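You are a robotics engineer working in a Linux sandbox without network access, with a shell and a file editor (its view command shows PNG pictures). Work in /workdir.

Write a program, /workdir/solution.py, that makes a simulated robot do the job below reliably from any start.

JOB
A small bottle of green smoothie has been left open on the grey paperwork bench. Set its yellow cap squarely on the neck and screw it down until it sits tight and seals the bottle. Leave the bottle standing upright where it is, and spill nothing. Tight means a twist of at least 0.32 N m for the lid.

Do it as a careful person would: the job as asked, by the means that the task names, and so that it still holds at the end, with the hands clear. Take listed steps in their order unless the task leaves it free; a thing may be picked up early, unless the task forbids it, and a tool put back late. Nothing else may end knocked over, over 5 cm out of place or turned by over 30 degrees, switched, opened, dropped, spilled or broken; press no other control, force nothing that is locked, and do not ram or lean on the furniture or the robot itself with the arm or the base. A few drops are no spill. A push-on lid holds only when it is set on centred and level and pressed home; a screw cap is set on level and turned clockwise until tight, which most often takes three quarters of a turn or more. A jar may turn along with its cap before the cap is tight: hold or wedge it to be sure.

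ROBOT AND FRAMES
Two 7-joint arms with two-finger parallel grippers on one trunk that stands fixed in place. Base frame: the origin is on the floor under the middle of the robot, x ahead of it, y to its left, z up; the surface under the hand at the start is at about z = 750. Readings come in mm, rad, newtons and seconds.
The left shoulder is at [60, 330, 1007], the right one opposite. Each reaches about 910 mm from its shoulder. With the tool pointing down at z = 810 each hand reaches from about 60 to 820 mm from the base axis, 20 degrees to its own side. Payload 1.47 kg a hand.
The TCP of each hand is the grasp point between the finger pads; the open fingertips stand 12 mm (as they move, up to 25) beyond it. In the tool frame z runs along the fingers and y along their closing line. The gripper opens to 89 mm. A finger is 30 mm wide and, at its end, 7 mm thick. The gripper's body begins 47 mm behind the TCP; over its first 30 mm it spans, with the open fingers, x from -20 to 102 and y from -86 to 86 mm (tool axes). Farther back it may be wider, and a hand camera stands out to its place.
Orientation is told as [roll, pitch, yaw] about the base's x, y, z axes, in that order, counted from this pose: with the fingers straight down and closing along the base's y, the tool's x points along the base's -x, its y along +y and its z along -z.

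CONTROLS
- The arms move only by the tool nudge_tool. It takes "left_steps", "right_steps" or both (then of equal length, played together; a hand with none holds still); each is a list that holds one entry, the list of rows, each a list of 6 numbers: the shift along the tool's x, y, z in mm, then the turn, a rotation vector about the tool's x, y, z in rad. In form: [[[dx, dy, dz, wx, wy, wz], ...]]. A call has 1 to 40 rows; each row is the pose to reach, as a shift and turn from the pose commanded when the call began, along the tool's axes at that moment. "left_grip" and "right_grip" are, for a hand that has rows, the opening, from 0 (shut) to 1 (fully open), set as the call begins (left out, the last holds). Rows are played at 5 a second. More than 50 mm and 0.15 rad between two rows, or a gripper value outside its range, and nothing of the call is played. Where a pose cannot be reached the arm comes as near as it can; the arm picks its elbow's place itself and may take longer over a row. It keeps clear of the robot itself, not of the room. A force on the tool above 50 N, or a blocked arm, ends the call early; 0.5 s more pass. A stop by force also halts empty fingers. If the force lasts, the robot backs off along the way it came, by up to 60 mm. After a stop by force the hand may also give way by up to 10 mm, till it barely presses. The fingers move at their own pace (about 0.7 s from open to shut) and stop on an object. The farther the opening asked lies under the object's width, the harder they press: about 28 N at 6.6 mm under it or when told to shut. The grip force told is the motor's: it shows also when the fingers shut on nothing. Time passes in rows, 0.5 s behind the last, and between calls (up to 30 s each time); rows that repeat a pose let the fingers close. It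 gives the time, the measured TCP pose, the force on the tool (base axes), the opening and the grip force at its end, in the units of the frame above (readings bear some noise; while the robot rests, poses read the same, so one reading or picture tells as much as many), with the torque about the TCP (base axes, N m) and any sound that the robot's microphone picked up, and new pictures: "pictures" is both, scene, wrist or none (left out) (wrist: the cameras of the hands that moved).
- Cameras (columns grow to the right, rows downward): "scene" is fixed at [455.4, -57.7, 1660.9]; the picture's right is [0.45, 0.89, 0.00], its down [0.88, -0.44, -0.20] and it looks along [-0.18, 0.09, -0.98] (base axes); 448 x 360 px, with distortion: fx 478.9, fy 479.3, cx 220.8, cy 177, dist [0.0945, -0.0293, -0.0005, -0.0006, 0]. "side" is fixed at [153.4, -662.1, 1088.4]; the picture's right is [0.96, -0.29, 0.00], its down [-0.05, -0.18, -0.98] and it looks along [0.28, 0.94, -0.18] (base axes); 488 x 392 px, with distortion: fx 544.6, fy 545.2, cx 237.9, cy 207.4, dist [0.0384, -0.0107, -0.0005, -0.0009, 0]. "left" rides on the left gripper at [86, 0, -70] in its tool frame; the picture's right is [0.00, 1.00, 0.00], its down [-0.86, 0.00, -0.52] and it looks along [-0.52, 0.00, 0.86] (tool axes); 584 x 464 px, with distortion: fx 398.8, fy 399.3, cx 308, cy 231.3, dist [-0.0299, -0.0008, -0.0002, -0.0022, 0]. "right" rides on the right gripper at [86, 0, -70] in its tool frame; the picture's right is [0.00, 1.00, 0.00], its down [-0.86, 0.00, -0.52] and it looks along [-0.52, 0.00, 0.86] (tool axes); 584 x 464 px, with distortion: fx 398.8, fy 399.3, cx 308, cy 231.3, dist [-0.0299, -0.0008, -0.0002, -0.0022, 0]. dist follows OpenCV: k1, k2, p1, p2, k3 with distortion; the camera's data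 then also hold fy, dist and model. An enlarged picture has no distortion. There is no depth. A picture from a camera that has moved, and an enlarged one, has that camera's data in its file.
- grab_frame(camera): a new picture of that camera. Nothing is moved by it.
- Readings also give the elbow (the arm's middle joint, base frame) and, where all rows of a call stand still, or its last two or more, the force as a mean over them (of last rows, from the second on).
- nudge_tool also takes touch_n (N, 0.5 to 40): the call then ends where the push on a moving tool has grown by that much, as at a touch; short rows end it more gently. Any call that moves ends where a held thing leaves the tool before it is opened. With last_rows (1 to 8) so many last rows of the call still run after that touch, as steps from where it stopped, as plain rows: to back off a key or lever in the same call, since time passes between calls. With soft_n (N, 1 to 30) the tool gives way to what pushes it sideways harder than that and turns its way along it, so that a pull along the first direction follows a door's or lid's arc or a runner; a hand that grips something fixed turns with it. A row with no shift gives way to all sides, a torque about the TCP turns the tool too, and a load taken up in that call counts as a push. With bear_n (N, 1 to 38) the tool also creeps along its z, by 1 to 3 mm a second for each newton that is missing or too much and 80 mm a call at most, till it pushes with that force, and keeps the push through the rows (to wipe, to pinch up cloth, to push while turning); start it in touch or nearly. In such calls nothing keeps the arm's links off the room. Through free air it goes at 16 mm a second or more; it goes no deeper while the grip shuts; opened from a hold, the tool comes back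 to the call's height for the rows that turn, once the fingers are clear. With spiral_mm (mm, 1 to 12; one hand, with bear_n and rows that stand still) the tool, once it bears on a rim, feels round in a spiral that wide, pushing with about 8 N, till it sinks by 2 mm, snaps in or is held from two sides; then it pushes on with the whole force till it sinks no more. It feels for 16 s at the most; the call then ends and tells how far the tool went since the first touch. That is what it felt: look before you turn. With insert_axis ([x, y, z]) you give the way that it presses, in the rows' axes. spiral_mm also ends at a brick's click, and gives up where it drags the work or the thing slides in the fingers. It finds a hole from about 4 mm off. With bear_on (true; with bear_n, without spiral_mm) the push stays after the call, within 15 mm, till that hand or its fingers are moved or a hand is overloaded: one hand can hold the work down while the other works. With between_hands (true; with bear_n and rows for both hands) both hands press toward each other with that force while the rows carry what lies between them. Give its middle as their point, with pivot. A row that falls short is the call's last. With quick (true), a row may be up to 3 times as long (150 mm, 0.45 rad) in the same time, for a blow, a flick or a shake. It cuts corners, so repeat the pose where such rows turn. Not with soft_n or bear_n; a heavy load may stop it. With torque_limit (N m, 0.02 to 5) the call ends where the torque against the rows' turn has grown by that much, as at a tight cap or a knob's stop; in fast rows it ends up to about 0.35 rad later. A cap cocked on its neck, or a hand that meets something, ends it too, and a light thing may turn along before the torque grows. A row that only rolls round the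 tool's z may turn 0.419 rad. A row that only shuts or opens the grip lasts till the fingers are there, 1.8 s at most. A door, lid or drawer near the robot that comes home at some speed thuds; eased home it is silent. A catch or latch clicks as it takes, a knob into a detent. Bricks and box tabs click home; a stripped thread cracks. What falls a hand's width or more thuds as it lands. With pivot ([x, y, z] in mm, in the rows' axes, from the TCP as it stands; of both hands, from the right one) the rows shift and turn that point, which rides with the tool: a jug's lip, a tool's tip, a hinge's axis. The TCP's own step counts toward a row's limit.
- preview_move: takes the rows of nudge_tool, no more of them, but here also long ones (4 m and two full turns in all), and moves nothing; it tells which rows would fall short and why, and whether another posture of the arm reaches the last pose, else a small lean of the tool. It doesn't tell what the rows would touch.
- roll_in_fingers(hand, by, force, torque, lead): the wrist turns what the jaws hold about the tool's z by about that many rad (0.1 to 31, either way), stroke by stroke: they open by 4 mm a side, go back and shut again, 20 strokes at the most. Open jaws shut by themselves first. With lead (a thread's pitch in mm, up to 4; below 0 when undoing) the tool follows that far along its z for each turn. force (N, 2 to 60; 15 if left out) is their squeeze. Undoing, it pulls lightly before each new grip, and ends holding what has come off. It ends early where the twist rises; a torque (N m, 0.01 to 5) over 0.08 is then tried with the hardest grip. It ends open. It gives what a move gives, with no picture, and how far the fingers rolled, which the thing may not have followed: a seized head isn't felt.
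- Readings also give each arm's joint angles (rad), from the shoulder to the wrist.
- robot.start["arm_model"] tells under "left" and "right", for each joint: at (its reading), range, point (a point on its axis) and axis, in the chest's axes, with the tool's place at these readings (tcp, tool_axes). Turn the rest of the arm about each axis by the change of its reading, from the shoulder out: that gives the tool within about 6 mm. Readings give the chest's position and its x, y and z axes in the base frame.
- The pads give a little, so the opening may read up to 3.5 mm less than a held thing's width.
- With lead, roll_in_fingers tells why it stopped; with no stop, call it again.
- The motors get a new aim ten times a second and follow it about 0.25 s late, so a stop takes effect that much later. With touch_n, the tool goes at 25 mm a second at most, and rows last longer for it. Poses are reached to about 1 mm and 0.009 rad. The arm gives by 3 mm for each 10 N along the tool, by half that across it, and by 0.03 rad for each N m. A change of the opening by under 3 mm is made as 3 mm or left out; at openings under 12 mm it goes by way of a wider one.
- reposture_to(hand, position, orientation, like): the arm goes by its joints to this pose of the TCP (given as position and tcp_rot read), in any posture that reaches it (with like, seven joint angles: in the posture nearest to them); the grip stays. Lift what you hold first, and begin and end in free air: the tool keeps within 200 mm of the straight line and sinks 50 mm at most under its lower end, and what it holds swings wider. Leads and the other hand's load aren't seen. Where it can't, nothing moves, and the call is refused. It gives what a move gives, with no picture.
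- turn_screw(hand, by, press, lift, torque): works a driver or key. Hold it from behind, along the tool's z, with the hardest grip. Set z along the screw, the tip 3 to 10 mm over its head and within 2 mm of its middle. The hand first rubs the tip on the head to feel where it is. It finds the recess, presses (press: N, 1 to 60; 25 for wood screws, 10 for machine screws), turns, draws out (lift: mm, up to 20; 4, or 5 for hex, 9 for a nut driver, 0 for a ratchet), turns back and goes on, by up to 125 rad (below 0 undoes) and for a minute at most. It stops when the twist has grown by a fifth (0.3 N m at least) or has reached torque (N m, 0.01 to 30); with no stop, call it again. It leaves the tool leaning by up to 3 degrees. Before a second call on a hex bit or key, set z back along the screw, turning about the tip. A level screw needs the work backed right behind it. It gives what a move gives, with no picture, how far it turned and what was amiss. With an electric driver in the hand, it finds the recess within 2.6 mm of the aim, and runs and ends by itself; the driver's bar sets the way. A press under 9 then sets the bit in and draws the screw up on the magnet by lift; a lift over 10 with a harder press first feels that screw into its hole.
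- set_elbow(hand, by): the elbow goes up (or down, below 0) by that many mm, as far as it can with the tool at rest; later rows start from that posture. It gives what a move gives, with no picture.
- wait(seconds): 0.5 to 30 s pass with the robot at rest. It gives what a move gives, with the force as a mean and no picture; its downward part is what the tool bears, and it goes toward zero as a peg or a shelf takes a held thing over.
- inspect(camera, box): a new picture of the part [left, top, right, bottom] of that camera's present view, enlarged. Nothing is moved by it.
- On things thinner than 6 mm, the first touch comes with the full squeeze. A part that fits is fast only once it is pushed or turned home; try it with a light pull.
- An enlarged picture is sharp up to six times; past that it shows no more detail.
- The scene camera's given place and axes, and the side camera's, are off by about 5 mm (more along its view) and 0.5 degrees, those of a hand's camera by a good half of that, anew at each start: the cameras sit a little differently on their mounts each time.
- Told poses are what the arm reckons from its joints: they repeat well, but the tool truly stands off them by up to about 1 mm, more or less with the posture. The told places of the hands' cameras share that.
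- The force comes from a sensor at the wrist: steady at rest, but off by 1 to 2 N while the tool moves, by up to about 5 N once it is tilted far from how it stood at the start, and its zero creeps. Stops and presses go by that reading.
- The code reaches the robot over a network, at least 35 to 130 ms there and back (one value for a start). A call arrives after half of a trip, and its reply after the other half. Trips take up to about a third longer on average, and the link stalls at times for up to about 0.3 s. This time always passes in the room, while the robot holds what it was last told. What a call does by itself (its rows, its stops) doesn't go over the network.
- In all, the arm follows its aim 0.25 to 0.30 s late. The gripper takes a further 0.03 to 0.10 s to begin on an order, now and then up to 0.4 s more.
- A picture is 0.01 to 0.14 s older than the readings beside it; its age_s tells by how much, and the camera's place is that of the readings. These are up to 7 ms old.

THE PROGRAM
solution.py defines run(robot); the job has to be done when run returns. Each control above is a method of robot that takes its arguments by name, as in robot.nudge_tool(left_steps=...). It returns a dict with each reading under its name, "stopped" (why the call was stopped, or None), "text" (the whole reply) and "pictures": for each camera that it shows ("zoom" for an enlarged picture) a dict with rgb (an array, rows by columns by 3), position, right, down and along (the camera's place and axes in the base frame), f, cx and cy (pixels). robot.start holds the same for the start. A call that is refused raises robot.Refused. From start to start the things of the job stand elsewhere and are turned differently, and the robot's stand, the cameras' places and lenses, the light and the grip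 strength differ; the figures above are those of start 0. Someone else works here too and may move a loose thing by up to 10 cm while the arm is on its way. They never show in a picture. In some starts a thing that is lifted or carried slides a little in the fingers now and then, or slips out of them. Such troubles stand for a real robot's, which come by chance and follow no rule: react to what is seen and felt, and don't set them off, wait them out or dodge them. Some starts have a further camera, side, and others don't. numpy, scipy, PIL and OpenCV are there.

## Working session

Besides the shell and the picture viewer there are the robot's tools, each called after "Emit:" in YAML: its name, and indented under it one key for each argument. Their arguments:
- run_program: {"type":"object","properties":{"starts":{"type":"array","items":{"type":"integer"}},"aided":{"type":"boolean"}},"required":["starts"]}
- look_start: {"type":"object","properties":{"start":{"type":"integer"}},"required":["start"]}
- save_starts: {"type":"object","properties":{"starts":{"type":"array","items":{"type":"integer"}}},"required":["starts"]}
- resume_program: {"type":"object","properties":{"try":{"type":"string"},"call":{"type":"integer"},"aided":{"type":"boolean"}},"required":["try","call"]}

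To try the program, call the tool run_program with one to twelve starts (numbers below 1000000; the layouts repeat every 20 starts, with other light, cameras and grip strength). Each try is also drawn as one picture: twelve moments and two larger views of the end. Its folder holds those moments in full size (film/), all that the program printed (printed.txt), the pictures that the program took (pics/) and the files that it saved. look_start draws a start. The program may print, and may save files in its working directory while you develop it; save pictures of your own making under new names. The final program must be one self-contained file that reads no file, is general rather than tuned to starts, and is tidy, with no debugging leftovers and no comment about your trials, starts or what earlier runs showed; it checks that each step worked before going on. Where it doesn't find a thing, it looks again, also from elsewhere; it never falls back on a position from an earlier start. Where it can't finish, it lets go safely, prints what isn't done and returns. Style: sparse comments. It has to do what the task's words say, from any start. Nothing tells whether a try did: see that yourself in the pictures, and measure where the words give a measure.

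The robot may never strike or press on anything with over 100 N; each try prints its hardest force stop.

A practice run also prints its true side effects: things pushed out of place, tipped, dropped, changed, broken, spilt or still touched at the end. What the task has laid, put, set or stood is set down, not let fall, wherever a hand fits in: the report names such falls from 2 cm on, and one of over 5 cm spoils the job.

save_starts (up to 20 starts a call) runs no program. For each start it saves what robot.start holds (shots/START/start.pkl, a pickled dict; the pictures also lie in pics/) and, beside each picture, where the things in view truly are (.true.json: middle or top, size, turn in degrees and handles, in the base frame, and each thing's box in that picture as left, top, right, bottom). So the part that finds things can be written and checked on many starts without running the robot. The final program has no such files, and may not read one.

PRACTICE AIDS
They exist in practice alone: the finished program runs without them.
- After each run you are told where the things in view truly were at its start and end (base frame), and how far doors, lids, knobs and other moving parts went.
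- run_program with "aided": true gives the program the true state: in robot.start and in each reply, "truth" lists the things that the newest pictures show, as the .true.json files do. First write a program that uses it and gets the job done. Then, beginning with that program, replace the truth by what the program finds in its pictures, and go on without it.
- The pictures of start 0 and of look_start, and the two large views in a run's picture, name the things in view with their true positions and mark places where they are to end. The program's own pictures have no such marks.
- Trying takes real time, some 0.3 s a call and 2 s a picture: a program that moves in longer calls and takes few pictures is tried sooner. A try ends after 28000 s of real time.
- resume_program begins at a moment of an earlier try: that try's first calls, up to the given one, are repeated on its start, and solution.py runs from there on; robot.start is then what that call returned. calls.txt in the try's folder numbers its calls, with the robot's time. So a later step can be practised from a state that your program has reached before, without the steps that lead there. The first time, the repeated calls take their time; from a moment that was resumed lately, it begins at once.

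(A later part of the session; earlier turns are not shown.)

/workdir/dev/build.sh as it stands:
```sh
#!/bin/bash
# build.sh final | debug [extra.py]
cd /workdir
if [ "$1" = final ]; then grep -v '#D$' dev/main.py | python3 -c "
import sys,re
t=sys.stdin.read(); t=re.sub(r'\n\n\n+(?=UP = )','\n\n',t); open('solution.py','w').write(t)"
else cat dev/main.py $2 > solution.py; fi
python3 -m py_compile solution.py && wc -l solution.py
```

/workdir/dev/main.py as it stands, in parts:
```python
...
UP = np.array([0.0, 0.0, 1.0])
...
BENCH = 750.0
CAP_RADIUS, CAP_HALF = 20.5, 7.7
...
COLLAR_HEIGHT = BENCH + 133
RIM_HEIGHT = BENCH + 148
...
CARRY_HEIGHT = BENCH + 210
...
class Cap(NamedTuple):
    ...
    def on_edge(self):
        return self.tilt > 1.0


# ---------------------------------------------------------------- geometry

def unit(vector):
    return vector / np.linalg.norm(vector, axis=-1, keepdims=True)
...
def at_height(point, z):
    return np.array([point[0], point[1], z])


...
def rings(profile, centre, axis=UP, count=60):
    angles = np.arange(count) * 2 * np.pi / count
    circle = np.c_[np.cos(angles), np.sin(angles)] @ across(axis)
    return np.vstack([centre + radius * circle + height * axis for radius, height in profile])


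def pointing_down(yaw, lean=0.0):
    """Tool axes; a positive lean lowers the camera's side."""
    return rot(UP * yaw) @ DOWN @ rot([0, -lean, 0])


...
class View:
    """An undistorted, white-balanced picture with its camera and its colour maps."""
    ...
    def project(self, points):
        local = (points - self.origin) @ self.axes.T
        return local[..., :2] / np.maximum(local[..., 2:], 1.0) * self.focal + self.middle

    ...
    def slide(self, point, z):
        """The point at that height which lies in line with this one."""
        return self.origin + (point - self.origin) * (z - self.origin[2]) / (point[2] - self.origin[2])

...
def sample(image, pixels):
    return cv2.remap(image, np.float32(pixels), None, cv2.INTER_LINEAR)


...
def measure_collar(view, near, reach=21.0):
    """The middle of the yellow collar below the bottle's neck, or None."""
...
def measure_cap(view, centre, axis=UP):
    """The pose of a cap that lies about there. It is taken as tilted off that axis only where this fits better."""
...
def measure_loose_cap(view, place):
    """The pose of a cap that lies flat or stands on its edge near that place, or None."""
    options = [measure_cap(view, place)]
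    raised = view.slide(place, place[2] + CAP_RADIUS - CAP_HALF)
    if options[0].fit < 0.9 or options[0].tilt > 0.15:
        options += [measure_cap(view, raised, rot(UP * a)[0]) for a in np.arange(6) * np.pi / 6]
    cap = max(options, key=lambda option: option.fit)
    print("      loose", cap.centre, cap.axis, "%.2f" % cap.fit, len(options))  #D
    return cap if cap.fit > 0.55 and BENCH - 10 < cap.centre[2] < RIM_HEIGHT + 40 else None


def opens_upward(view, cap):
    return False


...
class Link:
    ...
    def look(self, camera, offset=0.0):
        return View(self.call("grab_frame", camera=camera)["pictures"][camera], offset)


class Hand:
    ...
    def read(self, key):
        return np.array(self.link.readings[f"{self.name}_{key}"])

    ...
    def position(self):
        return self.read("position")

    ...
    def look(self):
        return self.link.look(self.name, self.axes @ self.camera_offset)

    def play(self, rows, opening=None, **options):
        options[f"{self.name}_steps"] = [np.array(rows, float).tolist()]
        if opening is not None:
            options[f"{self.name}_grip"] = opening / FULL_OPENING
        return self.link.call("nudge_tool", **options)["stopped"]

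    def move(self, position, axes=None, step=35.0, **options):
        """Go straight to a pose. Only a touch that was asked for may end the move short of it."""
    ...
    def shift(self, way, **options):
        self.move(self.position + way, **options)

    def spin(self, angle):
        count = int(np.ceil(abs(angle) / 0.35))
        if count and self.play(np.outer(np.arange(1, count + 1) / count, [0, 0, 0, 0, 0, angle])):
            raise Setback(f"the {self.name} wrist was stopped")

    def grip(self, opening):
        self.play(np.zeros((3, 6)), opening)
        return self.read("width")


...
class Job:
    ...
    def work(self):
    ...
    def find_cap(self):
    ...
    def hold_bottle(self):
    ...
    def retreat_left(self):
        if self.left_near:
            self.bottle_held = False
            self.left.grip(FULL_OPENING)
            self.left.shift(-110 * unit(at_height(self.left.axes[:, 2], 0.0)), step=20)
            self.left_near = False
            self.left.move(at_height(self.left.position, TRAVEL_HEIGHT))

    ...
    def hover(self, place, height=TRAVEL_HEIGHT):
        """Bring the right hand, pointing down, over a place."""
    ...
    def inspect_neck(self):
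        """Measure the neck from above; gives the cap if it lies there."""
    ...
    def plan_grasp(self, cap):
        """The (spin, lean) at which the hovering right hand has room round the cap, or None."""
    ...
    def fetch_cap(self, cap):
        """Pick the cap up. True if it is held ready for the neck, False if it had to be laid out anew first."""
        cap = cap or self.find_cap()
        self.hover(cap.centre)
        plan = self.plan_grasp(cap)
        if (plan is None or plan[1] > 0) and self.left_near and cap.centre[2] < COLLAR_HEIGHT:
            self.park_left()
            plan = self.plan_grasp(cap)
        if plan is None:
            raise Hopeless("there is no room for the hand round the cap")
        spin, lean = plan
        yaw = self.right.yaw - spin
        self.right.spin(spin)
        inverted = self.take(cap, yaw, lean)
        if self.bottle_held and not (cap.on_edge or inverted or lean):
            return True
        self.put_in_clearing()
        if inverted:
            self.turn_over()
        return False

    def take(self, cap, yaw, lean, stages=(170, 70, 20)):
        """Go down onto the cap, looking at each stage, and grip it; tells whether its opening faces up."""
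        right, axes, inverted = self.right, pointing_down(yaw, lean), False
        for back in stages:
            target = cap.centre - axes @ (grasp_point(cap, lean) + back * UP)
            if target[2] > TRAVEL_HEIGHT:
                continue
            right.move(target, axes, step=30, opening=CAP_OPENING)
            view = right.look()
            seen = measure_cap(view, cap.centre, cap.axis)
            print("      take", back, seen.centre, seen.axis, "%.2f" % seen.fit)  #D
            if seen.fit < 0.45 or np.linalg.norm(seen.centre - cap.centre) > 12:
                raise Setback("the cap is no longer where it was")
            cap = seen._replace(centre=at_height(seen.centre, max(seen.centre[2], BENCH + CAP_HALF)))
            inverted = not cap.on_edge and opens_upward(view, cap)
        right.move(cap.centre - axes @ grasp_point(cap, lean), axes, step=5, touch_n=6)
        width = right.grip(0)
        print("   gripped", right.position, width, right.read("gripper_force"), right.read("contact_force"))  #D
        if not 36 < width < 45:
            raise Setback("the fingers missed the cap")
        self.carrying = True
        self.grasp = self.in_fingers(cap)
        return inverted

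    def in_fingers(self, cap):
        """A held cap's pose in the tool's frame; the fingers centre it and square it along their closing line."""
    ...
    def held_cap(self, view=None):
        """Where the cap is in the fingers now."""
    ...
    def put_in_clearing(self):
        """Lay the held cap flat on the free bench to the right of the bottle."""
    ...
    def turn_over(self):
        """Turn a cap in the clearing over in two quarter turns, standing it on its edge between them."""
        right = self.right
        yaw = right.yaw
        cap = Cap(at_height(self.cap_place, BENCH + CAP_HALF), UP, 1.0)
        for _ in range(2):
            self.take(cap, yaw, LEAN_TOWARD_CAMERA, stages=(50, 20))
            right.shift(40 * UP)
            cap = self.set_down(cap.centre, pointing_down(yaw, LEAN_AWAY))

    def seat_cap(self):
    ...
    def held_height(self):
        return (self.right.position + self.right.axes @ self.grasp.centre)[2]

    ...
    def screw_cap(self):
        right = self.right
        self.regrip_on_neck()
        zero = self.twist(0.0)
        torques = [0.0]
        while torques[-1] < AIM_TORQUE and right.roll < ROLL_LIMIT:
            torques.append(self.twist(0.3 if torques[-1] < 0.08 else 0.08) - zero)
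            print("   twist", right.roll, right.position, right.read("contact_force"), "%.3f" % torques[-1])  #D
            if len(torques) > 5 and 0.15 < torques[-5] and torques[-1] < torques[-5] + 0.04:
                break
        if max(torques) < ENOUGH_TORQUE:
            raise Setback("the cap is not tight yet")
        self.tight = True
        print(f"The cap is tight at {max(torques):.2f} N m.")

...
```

View /workdir/dev/m.png

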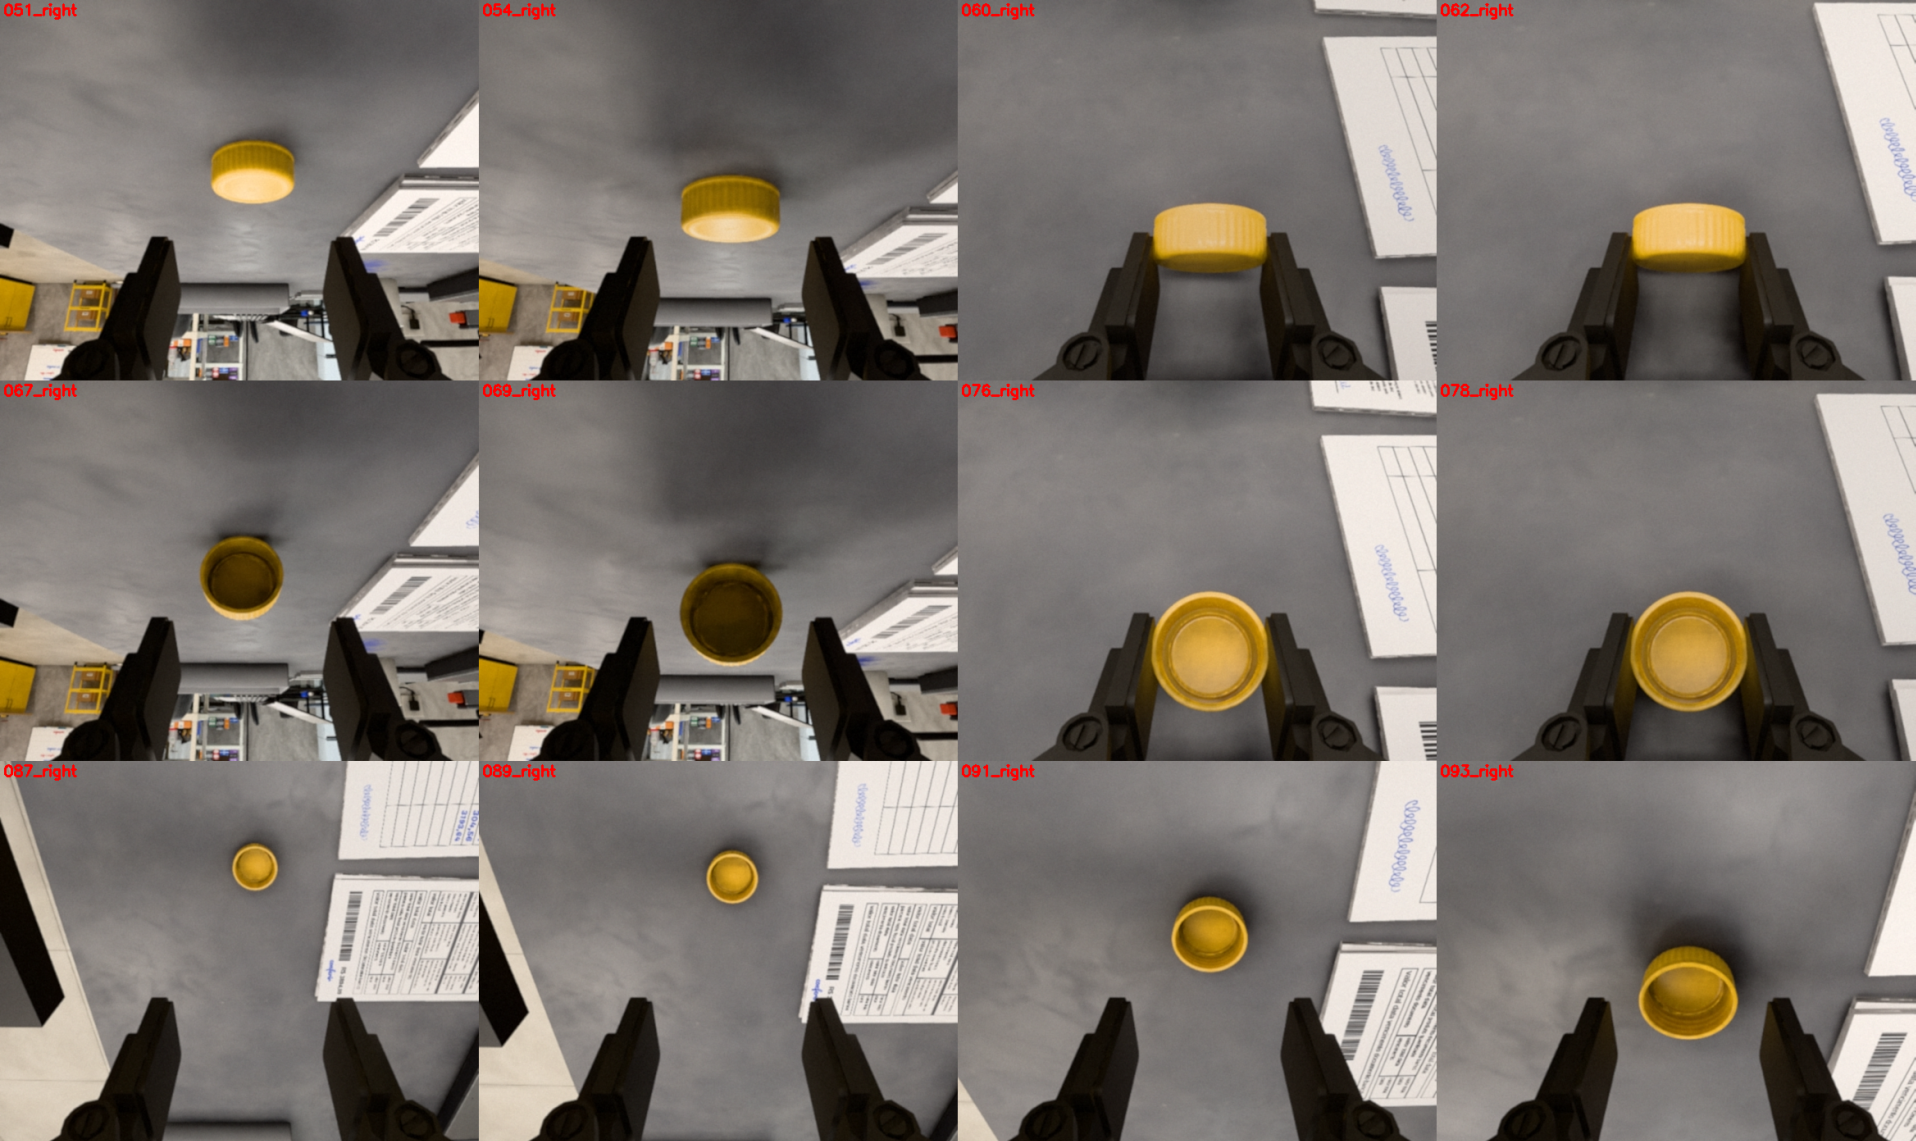

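```bash
cd /workdir; python3 - <<'E'
t=open('dev/main.py').read()
def rep(a,b,n=1):
    global t
    assert t.count(a)==n,(a,t.count(a)); t=t.replace(a,b)
rep('''def opens_upward(view, cap):
    return False
''','''def tell_way_up(view, cap):
    """A flat cap with its axis set from the opening to the top. An open end shows a bright rim and a sharp edge."""
    up = cap.axis * np.sign(cap.axis[2])
    upright, inverted = measure_cap(view, cap.centre, up), measure_cap(view, cap.centre, -up)
    face = rings([(radius, -CAP_HALF) for radius in (19.4, 16.0, 14.5)], inverted.centre, inverted.axis)
    rim, *inner = sample(view.rgb[..., :2].mean(2), view.project(face).reshape(3, -1, 2))
    contrast = np.median(1 - np.mean(inner, 0) / (rim + 1))
    print("      way up: fits %.2f %.2f contrast %.2f" % (upright.fit, inverted.fit, contrast))  #D
    return inverted if contrast + 0.5 * (inverted.fit - upright.fit) > 0.1 else upright
''')
rep('''        return self.tilt > 1.0
''','''        return self.tilt > 1.0

    @property
    def upright(self):
        return self.axis[2] > 0.55
''')
rep('''        inverted = self.take(cap, yaw, lean)
        if self.bottle_held and not (cap.on_edge or inverted or lean):
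            return True
        self.put_in_clearing()
        if inverted:
            self.turn_over()
''','''        cap = self.take(cap, yaw, lean)
        if self.bottle_held and cap.upright and lean == 0:
            return True
        self.put_in_clearing()
        if not cap.upright and not cap.on_edge:
            self.turn_over()
''')
rep('''and grip it; tells whether its opening faces up."""
        right, axes, inverted = self.right, pointing_down(yaw, lean), False''','''and grip it; gives the cap as it lay."""
        right, axes = self.right, pointing_down(yaw, lean)''')
rep('''            cap = seen._replace(centre=at_height(seen.centre, max(seen.centre[2], BENCH + CAP_HALF)))
            inverted = not cap.on_edge and opens_upward(view, cap)
''','''            if back == stages[-1] and not seen.on_edge:
                seen = tell_way_up(view, seen)
            cap = seen._replace(centre=at_height(seen.centre, max(seen.centre[2], BENCH + CAP_HALF)))
''')
rep("        return inverted\n\n    def in_fingers","        return cap\n\n    def in_fingers")
rep("cap = Cap(at_height(self.cap_place, BENCH + CAP_HALF), UP, 1.0)","cap = Cap(at_height(self.cap_place, BENCH + CAP_HALF), -UP, 1.0)")
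open('dev/main.py','w').write(t)
E
cat > dev/lp.py <<'E'
import json,cv2,numpy as np
def lp(path):
    p=json.load(open(path+'.json')); p['rgb']=cv2.imread(path+'.png')[...,::-1].copy(); return p
E
cat > dev/t4.py <<'E'
import sys,pickle,json,time,io,contextlib; sys.path.insert(0,'dev')
from main import *; from lp import lp
for s in (0,1,2,3,5,6,7,8,9,10):
    for x in pickle.load(open(f'runs/008_start{s}/log.pkl','rb')):
        if x['tag'] in('R3',):
            v=View(x['pic']); tell_way_up(v,measure_cap(v,np.array(x['truth']['lid']['centre'],float)))
print()
for n in ('051','054','089','091','093'):
    v=View(lp(f'runs/010_start2/pics/{n}_right')); print(tell_way_up(v,measure_cap(v,np.array([442,-243,757.]))))
E
python3 dev/t4.py
cat > dev/x1.py <<'E'


def run(robot):
    j = Job(robot); r = j.right
    j.hold_bottle(); j.inspect_neck()
    cap = j.find_cap(); j.hover(cap.centre); spin, lean = j.plan_grasp(cap); yaw = r.yaw - spin; r.spin(spin)
    j.take(cap, yaw, lean); j.put_in_clearing(); print("in clearing", j.link.calls, r.position, r.read("joint angles"))
    j.turn_over()
    print("turned", j.link.calls, r.position, r.read("joint angles"))
    j.work()
E
sed -i 's/^            print("   twist", right.roll/            if torques[-1] > 0.08: print("   twist", right.roll/' dev/main.py
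dev/build.sh debug dev/x1.py
```

```text
      way up: fits 1.00 0.71 contrast -0.15
      way up: fits 1.00 0.71 contrast -0.12
      way up: fits 1.00 0.74 contrast -0.12
      way up: fits 1.00 0.77 contrast -0.21
      way up: fits 1.00 0.68 contrast -0.22
      way up: fits 1.00 0.69 contrast -0.32
      way up: fits 1.00 0.69 contrast -0.15
      way up: fits 1.00 0.73 contrast -0.15
      way up: fits 1.00 0.69 contrast -0.15
      way up: fits 1.00 0.70 contrast -0.19

      way up: fits 1.00 0.77 contrast -0.17
Cap(centre=array([ 441.31, -240.86,  759.81]), axis=array([0., 0., 1.]), fit=np.float64(1.0))
      way up: fits 1.00 0.72 contrast -0.29
Cap(centre=array([ 441.2 , -240.72,  759.69]), axis=array([0., 0., 1.]), fit=np.float64(1.0))
      way up: fits 1.00 1.00 contrast 0.34
Cap(centre=array([ 443.57, -244.43,  757.78]), axis=array([-0., -0., -1.]), fit=np.float64(1.0))
      way up: fits 0.84 1.00 contrast 0.38
Cap(centre=array([ 444.14, -244.6 ,  758.19]), axis=array([ 0., -0., -1.]), fit=np.float64(1.0))
      way up: fits 0.77 1.00 contrast 0.42
Cap(centre=array([ 444.06, -245.32,  757.88]), axis=array([ 0., -0., -1.]), fit=np.float64(1.0))
871 solution.py
```

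Emit:
run_program:
  starts: [13,18,4]
  aided: true

```text
start 13: the program crashed; ended at 55 s after 50 calls; force stops 0; side effects: smoothie bottle is still touched; picture: runs/011_start13/film.png
truly, at the start (base frame, mm): smoothie bottle middle [299.0, 86.0, 824.0], turned 130.0 degrees; training certificate middle [575.0, 230.0, 750.0], its own corners [[474.0, 309.0, 751.0], [467.0, 161.0, 750.0], [676.0, 151.0, 750.0], [684.0, 299.0, 750.0]], 100% lying open; lid middle [390.0, -60.0, 757.0], turned 180.0 degrees; training certificate middle [575.0, 395.0, 750.0], its own corners [[469.0, 466.0, 750.0], [472.0, 318.0, 750.0], [682.0, 323.0, 750.0], [678.0, 471.0, 751.0]], 100% lying open; set of contract pages middle [575.0, 60.0, 752.0], turned -92.0 degrees; set of order forms middle [575.0, -110.0, 752.0], turned -88.0 degrees
truly, at the end (base frame, mm): smoothie bottle middle [300.0, 85.0, 824.0], turned 131.0 degrees; lid middle [392.0, -120.0, 757.0], turned -29.0 degrees; set of order forms middle [575.0, -110.0, 752.0], turned -88.0 degrees; set of invoices middle [575.0, -280.0, 756.0], turned -90.0 degrees; set of invoices middle [575.0, -280.0, 752.0], turned -92.0 degrees; set of contract pages middle [575.0, 60.0, 752.0], turned -92.0 degrees; training certificate middle [575.0, 230.0, 750.0], its own corners [[474.0, 309.0, 751.0], [467.0, 161.0, 750.0], [676.0, 151.0, 750.0], [684.0, 299.0, 750.0]], 100% lying open; printing calculator power switch middle [709.0, -87.0, 787.0], turned to -12.0 degrees (shut -12.0, open 12.0); printing calculator plus key middle [730.0, -40.0, 785.0], slid to -0.0 (shut 0.0, open 2.0); printing calculator total key middle [705.0, 10.0, 785.0], slid to -0.0 (shut 0.0, open 2.0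); printing calculator three key middle [730.0, -15.0, 785.0], slid to -0.0 (shut 0.0, open 2.0); printing calculator zero key middle [705.0, 35.0, 785.0], slid to -0.0 (shut 0.0, open 2.0); printing calculator two key middle [730.0, 10.0, 785.0], slid to -0.0 (shut 0.0, open 2.0); printing calculator times key middle [755.0, -40.0, 785.0], slid to -0.0 (shut 0.0, open 2.0); printing calculator six key middle [755.0, -15.0, 785.0], slid to -0.0 (shut 0.0, open 2.0); printing calculator one key middle [730.0, 35.0, 785.0], slid to -0.0 (shut 0.0, open 2.0)
truly, parts that move: label printer print key slides from 0 (shut) to 2 (open) mm: -0 at the start, -0 to -0 on the way, -0 at the end; printing calculator zero key slides from 0 (shut) to 2 (open) mm: -0 at the start, -0 to -0 on the way, -0 at the end; printing calculator total key slides from 0 (shut) to 2 (open) mm: -0 at the start, -0 to -0 on the way, -0 at the end; printing calculator one key slides from 0 (shut) to 2 (open) mm: -0 at the start, -0 to -0 on the way, -0 at the end; printing calculator two key slides from 0 (shut) to 2 (open) mm: -0 at the start, -0 to -0 on the way, -0 at the end; printing calculator four key slides from 0 (shut) to 2 (open) mm: -0 at the start, -0 to -0 on the way, -0 at the end; printing calculator three key slides from 0 (shut) to 2 (open) mm: -0 at the start, -0 to -0 on the way, -0 at the end; printing calculator five key slides from 0 (shut) to 2 (open) mm: -0 at the start, -0 to -0 on the way, -0 at the end
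883.  ] score 1.01
   held 53.6 27.1 [-0.9  1.2  1.6]
      collar [296.41  86.37 886.93] 0.94 guess [297.23  86.69 880.  ] score 0.79
      collar [301.65  86.11 883.02] 1.00 guess [301.73  86.69 880.  ] score 0.89
      collar [300.11  81.36 887.56] 0.87 guess [300.23  80.69 884.5 ] score 0.90
   calibration [299.69  85.36  -2.84  -1.33   2.84] misfit [-0.2   0.27  0.   -0.14 -0.31  0.    0.34  0.03 -0.  ]
      loose [389.62 -60.05 755.38] [ 0. -0.  1.] 1.00 1
   plan (np.float64(22.0), np.float64(0.0), 0.0, np.float64(90.62944614951644)) gap 171
      take 170 [389.73 -59.95 756.62] [ 0. -0.  1.] 1.00
      take 70 [389.86 -60.27 757.43] [ 0. -0.  1.] 1.00
      take 20 [389.9  -60.07 757.73] [-0.  0.  1.] 1.00
      way up: fits 1.00 0.73 contrast -0.29
   gripped [390.  -59.8 777.7] 40.4 27.7 [-0.1  0.   0.2]
      held [ 0.24  0.   19.97] [-0. -0. -1.] seen [ 0.34  0.   20.19] 0.79
      held [ 0.24  0.   19.97] [-0. -0. -1.] seen [-0.12  0.   20.51] 0.80
   ! 39 nudge_tool stopped in row 15 (right hand): the force on the tool changed by as much as []
      held [ 0.24  0.   19.97] [-0. -0. -1.] seen [ 0.14  0.   20.03] 0.79
in clearing 42 [ 389.3 -165.1  808.1] [ 1.08 -0.04 -0.62  2.61 -0.05  0.56 -1.06]
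      take 50 [ 389.94 -163.33  756.6 ] [ 0. -0. -1.] 0.74
      take 20 [ 389.97 -162.3   757.14] [ 0. -0. -1.] 0.72
      way up: fits 1.00 0.72 contrast -0.31
   gripped [ 390.5 -158.3  782. ] 40.4 27.9 [-0.1 -0.4  0.6]
   ! 50 nudge_tool stopped in row 9 (right hand): the held thing left the tool; the commanded  []
Traceback (most recent call last):
  File "solution.py", line 869, in run
    j.turn_over()
    ~~~~~~~~~~~^^
  File "solution.py", line 779, in turn_over
    cap = self.set_down(cap.centre, pointing_down(yaw, LEAN_AWAY))
  File "solution.py", line 748, in set_down
    right.move(at_height(place, BENCH + 45) - axes @ self.grasp.centre, axes, step=30)
    ~~~~~~~~~~^^^^^^^^^^^^^^^^^^^^^^^^^^^^^^^^^^^^^^^^^^^^^^^^^^^^^^^^^^^^^^^^^^^^^^^^
  File "solution.py", line 412, in move
    raise Setback(f"the {self.name} hand did not get there ({stopped or 'out of reach'})")
<run_path>.Setback: the right hand did not get there (stopped in row 9 (right hand): the held thing left the tool; the commanded pose is now the measured one)

start 18: the program ran to its end; ended at 272 s after 218 calls; force stops 0; side effects: none; picture: runs/011_start18/film.png
truly, at the start (base frame, mm): smoothie bottle middle [497.0, 119.0, 824.0], turned 23.0 degrees; lid middle [490.0, -10.0, 757.0], turned 180.0 degrees; set of order forms middle [675.0, -60.0, 752.0], turned -88.0 degrees; set of invoices middle [675.0, -230.0, 756.0], turned -90.0 degrees; set of invoices middle [675.0, -230.0, 752.0], turned -92.0 degrees; set of contract pages middle [675.0, 110.0, 752.0], turned -92.0 degrees; printing calculator power switch middle [809.0, -37.0, 787.0], turned to -12.0 degrees (shut -12.0, open 12.0)
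truly, at the end (base frame, mm): smoothie bottle middle [493.0, 119.0, 824.0], turned 19.0 degrees; lid middle [493.0, 119.0, 894.0], turned 86.0 degrees; training certificate middle [675.0, 280.0, 750.0], its own corners [[574.0, 359.0, 751.0], [567.0, 211.0, 750.0], [776.0, 201.0, 750.0], [784.0, 348.0, 750.0]], 100% lying open; set of contract pages middle [675.0, 110.0, 752.0], turned -92.0 degrees; set of order forms middle [675.0, -60.0, 752.0], turned -88.0 degrees; training certificate middle [675.0, 445.0, 750.0], its own corners [[569.0, 516.0, 750.0], [572.0, 368.0, 750.0], [782.0, 373.0, 750.0], [778.0, 521.0, 751.0]], 100% lying open; printing calculator zero key middle [805.0, 85.0, 785.0], slid to -0.0 (shut 0.0, open 2.0); printing calculator total key middle [805.0, 60.0, 785.0], slid to -0.0 (shut 0.0, open 2.0); printing calculator one key middle [830.0, 85.0, 785.0], slid to -0.0 (shut 0.0, open 2.0); printing calculator two key middle [830.0, 60.0, 785.0], slid to -0.0 (shut 0.0, open 2.0); printing calculator three key middle [830.0, 35.0, 785.0], slid to -0.0 (shut 0.0, open 2.0); printing calculator power switch middle [809.0, -37.0, 787.0], turned to -12.0 degrees (shut -12.0, open 12.0); printing calculator plus key middle [830.0, 10.0, 785.0], slid to -0.0 (shut 0.0, open 2.0); printing calculator five key middle [855.0, 60.0, 785.0], slid to -0.0 (shut 0.0, open 2.0); printing calculator six key middle [855.0, 35.0, 785.0], slid to -0.0 (shut 0.0, open 2.0)
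truly, parts that move: printing calculator power switch turns from -12 (shut) to 12 (open) degrees: -12 at the start, -12 to -12 on the way, -12 at the end; label printer print key slides from 0 (shut) to 2 (open) mm: -0 at the start, -0 to -0 on the way, -0 at the end; printing calculator zero key slides from 0 (shut) to 2 (open) mm: -0 at the start, -0 to -0 on the way, -0 at the end; printing calculator total key slides from 0 (shut) to 2 (open) mm: -0 at the start, -0 to -0 on the way, -0 at the end; printing calculator one key slides from 0 (shut) to 2 (open) mm: -0 at the start, -0 to -0 on the way, -0 at the end; printing calculator two key slides from 0 (shut) to 2 (open) mm: -0 at the start, -0 to -0 on the way, -0 at the end; printing calculator four key slides from 0 (shut) to 2 (open) mm: -0 at the start, -0 to -0 on the way, -0 at the end; printing calculator three key slides from 0 (shut) to 2 (open) mm: -0 at the start, -0 to -0 on the way, -0 at the end
held [ 0.38  0.   19.95] [ 0. -0. -1.] seen [ 0.33 -0.   20.94] 0.80
      collar [492.72 117.82 879.45] 1.00 guess [492.63 118.4  877.  ] score 0.92
      held [ 0.38  0.   19.95] [ 0. -0. -1.] seen [ 0.42 -0.   20.52] 0.79
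   ! 144 nudge_tool stopped in row 4 (right hand): the force on the tool changed by as much as  []
   touch 906.5 [-0.4  0.   0.5]
   ! 145 nudge_tool stopped in row 4 (right hand): it sank and bears again, or is held from two []
   spiral 901.3 [492.4 121.1 921.2] [0.  0.2 0.1]
      held [-0.23 -0.   20.3 ] [ 0.25  0.   -0.97] seen [-0.23 -0.   20.3 ] 0.78
      held [-0.23 -0.   20.3 ] [ 0.25  0.   -0.97] seen [-0.26 -0.   19.75] 0.80
Setback: the cap sits badly in the fingers.
      held [-0.23 -0.   20.3 ] [ 0.25  0.   -0.97] seen [-0.17 -0.   20.18] 0.77
      held [-0.23 -0.   20.3 ] [ 0.25  0.   -0.97] seen [-0.07 -0.   20.07] 0.82
   ! 156 nudge_tool stopped in row 15 (right hand): the force on the tool changed by as much as []
      held [-0.23 -0.   20.3 ] [ 0.25  0.   -0.97] seen [-0.   -0.   19.82] 0.83
      collar [492.47 117.88 879.64] 1.00 guess [492.71 118.39 875.5 ] score 0.92
      loose [ 490.03 -130.25  757.26] [-0.  0.  1.] 1.00 1
   plan (np.float64(22.0), np.float64(0.0), 0.0, np.float64(107.28267721138306)) gap 250
      take 170 [ 489.9  -129.79  758.41] [-0.  0.  1.] 1.00
      take 70 [ 489.87 -129.74  758.36] [-0.  0.  1.] 1.00
      take 20 [ 489.97 -129.97  757.85] [-0. -0.  1.] 1.00
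      way up: fits 1.00 0.71 contrast -0.17
   gripped [ 489.8 -130.9  778. ] 39.9 27.7 [0.  0.1 0.2]
      held [ 0.93  0.   20.15] [-0.  0. -1.] seen [ 0.55 -0.   19.98] 0.79
      held [ 0.93  0.   20.15] [-0.  0. -1.] seen [ 0.61 -0.   20.66] 0.80
      collar [492.67 118.11 879.29] 1.00 guess [492.55 118.34 875.5 ] score 0.95
      held [ 0.93  0.   20.15] [-0.  0. -1.] seen [ 0.63 -0.   20.13] 0.78
   ! 185 nudge_tool stopped in row 4 (right hand): the force on the tool changed by as much as  []
   touch 906.0 [0.3 0.2 0.4]
   ! 186 nudge_tool stopped in row 4 (right hand): it sank and bears again, or is held from two []
   spiral 897.7 [493.  117.  917.9] [0.4 0.4 0.5]
      held [ 0.93  0.   20.15] [-0.  0. -1.] seen [ 0.11 -0.   20.82] 0.77
   on neck [492.88 117.8  896.72] [-0. -0.  1.] 0.92 [492.65 120.07 883.  ]
   twist 1.534 [493.4 119.  915. ] [-1.4 -1.   7.3] 0.390
   twist 1.604 [493.4 119.1 915. ] [-0.2 -1.1  6.6] 0.480
   twist 1.679 [493.5 119.3 915. ] [-0.8 -1.2  6.6] 0.550
The cap is tight at 0.55 N m.

start 4: the program ran to its end; ended at 247 s after 187 calls; force stops 0; side effects: none; picture: runs/011_start4/film.png
truly, at the start (base frame, mm): smoothie bottle middle [449.0, 66.0, 824.0], turned -79.0 degrees; lid middle [440.0, -110.0, 757.0], turned 180.0 degrees; training certificate middle [625.0, 180.0, 750.0], its own corners [[524.0, 259.0, 751.0], [517.0, 111.0, 750.0], [726.0, 101.0, 750.0], [734.0, 248.0, 750.0]], 100% lying open; training certificate middle [625.0, 345.0, 750.0], its own corners [[519.0, 416.0, 750.0], [522.0, 268.0, 750.0], [732.0, 273.0, 750.0], [728.0, 421.0, 751.0]], 100% lying open; set of contract pages middle [625.0, 10.0, 752.0], turned -92.0 degrees
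truly, at the end (base frame, mm): smoothie bottle middle [449.0, 67.0, 824.0], turned -86.0 degrees; lid middle [449.0, 67.0, 894.0], turned 99.0 degrees; training certificate middle [625.0, 180.0, 750.0], its own corners [[524.0, 259.0, 751.0], [517.0, 111.0, 750.0], [726.0, 101.0, 750.0], [734.0, 248.0, 750.0]], 100% lying open; set of contract pages middle [625.0, 10.0, 752.0], turned -92.0 degrees; training certificate middle [625.0, 345.0, 750.0], its own corners [[519.0, 416.0, 750.0], [522.0, 268.0, 750.0], [732.0, 273.0, 750.0], [728.0, 421.0, 751.0]], 100% lying open; set of order forms middle [625.0, -160.0, 752.0], turned -88.0 degrees; printing calculator zero key middle [755.0, -15.0, 785.0], slid to -0.0 (shut 0.0, open 2.0); printing calculator total key middle [755.0, -40.0, 785.0], slid to -0.0 (shut 0.0, open 2.0); printing calculator one key middle [780.0, -15.0, 785.0], slid to -0.0 (shut 0.0, open 2.0); label printer print key middle [833.0, 97.0, 838.0], slid to -0.0 (shut 0.0, open 2.0); pencil middle [622.0, 490.0, 753.0], turned -179.0 degrees; pencil middle [622.0, 520.0, 753.0], turned 178.0 degrees
truly, parts that move: label printer print key slides from 0 (shut) to 2 (open) mm: -0 at the start, -0 to -0 on the way, -0 at the end; printing calculator zero key slides from 0 (shut) to 2 (open) mm: -0 at the start, -0 to -0 on the way, -0 at the end; printing calculator total key slides from 0 (shut) to 2 (open) mm: -0 at the start, -0 to -0 on the way, -0 at the end; printing calculator one key slides from 0 (shut) to 2 (open) mm: -0 at the start, -0 to -0 on the way, -0 at the end; printing calculator two key slides from 0 (shut) to 2 (open) mm: -0 at the start, -0 to -0 on the way, -0 at the end; printing calculator four key slides from 0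 (shut) to 2 (open) mm: -0 at the start, -0 to -0 on the way, -0 at the end; printing calculator three key slides from 0 (shut) to 2 (open) mm: -0 at the start, -0 to -0 on the way, -0 at the end; printing calculator five key slides from 0 (shut) to 2 (open) mm: -0 at the start, -0 to -0 on the way, -0 at the end
 1. 0.] 1.00
      take 20 [ 437.42 -184.61  770.19] [0. 1. 0.] 1.00
   gripped [ 437.5 -173.   786.4] 40.0 27.7 [ 0.2 -0.5 -0.3]
      held [-0.15  0.   19.94] [ 0.81  0.   -0.58] seen [-1.12 -0.   20.57] 0.87
   ! 117 nudge_tool stopped in row 12 (right hand): the force on the tool changed by as much as []
      held [-0.15  0.   19.94] [ 0.81  0.   -0.58] seen [-0.85 -0.   20.55] 0.81
      collar [448.21  64.44 879.77] 1.00 guess [448.06  64.67 875.5 ] score 0.88
      loose [ 433.43 -183.54  756.24] [0. 0. 1.] 1.00 1
   plan (np.float64(22.0), np.float64(0.0), 0.0, np.float64(106.93431689752245)) gap 250
      take 170 [ 433.75 -183.75  757.55] [-0.  0.  1.] 1.00
      take 70 [ 433.83 -184.    757.75] [-0.  0.  1.] 1.00
      take 20 [ 433.66 -184.59  757.54] [-0. -0.  1.] 1.00
      way up: fits 1.00 0.77 contrast -0.19
   gripped [ 434.3 -184.2  778.3] 40.0 28.0 [0.3 0.3 0.1]
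      held [-0.39 -0.   20.6 ] [-0.  0. -1.] seen [-0.91 -0.   20.92] 0.81
      held [-0.39 -0.   20.6 ] [-0.  0. -1.] seen [-0.43 -0.   21.29] 0.81
      collar [448.25  64.66 879.51] 1.00 guess [448.21  64.67 875.5 ] score 0.90
      held [-0.39 -0.   20.6 ] [-0.  0. -1.] seen [-0.92 -0.   21.59] 0.79
   ! 144 nudge_tool stopped in row 5 (right hand): the force on the tool changed by as much as  []
   touch 905.6 [0.  0.5 0.4]
   ! 145 nudge_tool stopped in row 4 (right hand): it sank and bears again, or is held from two []
   spiral 898.0 [449.8  66.5 918.6] [-0.3  0.   0.5]
      held [ 0.49 -0.   18.82] [ 0. -0. -1.] seen [ 0.49 -0.   18.82] 0.69
      held [-0.73 -0.   20.76] [ 0.09 -0.   -1.  ] seen [-0.73 -0.   20.76] 0.82
      collar [448.89  64.91 879.76] 1.00 guess [448.26  64.89 875.5 ] score 0.85
      held [-0.73 -0.   20.76] [ 0.09 -0.   -1.  ] seen [-0.75 -0.   21.24] 0.74
   ! 153 nudge_tool stopped in row 4 (right hand): the force on the tool changed by as much as  []
   touch 905.6 [-0.2  0.4  0. ]
   ! 154 nudge_tool stopped in row 4 (right hand): it sank and bears again, or is held from two []
   spiral 897.2 [450.4  65.  917.9] [-0.8  0.1  0.8]
      held [-0.73 -0.   20.76] [ 0.09 -0.   -1.  ] seen [-0.66 -0.   20.88] 0.72
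   on neck [450.57  68.07 896.36] [0. 0. 1.] 0.91 [448.63  66.57 883.  ]
   twist 1.634 [449.3  68.6 913.8] [-2.6 -2.   5.8] 0.250
   twist 1.731 [449.3  68.8 913.8] [-2.8 -2.   5.9] 0.400
   twist 1.798 [449.4  68.8 913.7] [-2.7 -1.8  5.8] 0.460
   twist 1.871 [449.4  69.8 913.8] [-3.1 -2.4  7. ] 0.570
The cap is tight at 0.57 N m.
```

```bash
cd /workdir; cat > dev/x2.py <<'E'


def run(robot):
    import sys
    sys.stdout = open("log.txt", "w", buffering=1)
    j = Job(robot); r = j.right
    j.hold_bottle(); j.inspect_neck()
    j.fetch_cap(None)
    j.hover(r.position, CARRY_HEIGHT); j.hover(j.bottle, CARRY_HEIGHT)
    v = r.look(); cap = j.held_cap(v); c = measure_collar(v, j.bottle, 6.0)
    print("N", j.bottle, "slid", v.slide(c, COLLAR_HEIGHT), "yaw", np.degrees(r.yaw), r.roll)
    axes = pointing_down(r.yaw)
    top = at_height(j.bottle, RIM_HEIGHT + CAP_HALF + 3) - axes @ j.grasp.centre
    r.move(top, axes, step=10); j.held_cap(); measure_collar(j.left.look(), j.bottle)
    print("CALL", j.link.calls)
    for dx, dy in [(0, 0), (1, 0), (0, 1), (-1, 0), (0, -1), (1, 1), (-1, 1), (-1, -1), (1, -1), (2, 0), (0, 2), (-2, 0), (0, -2)]:
        goal = top + axes @ [dx, dy, 0]
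        r.move(goal, axes)
        e = axes.T @ (r.position - goal)
        t0 = r.read("wrist_torque"); f0 = r.read("contact_force")
        r.shift(-8 * UP, step=1, touch_n=2)
        h = j.held_height()
        r.play(np.zeros((3, 6)), bear_n=3)
        T = axes.T @ (r.read("wrist_torque") - t0); F = axes.T @ (r.read("contact_force") - f0)
        print("G", dx, dy, "err", e[:2], "h %.1f %.1f" % (h, j.held_height()), "F", F, "T", T * 1000)
        r.shift((top[2] + 2 - r.position[2]) * UP)
    j.held_cap(); measure_collar(j.left.look(), j.bottle)
    j.seat_cap()
    r.grip(56); r.shift(50 * UP); j.retreat_left()
E
dev/build.sh debug dev/x2.py
```

```text
890 solution.py
```

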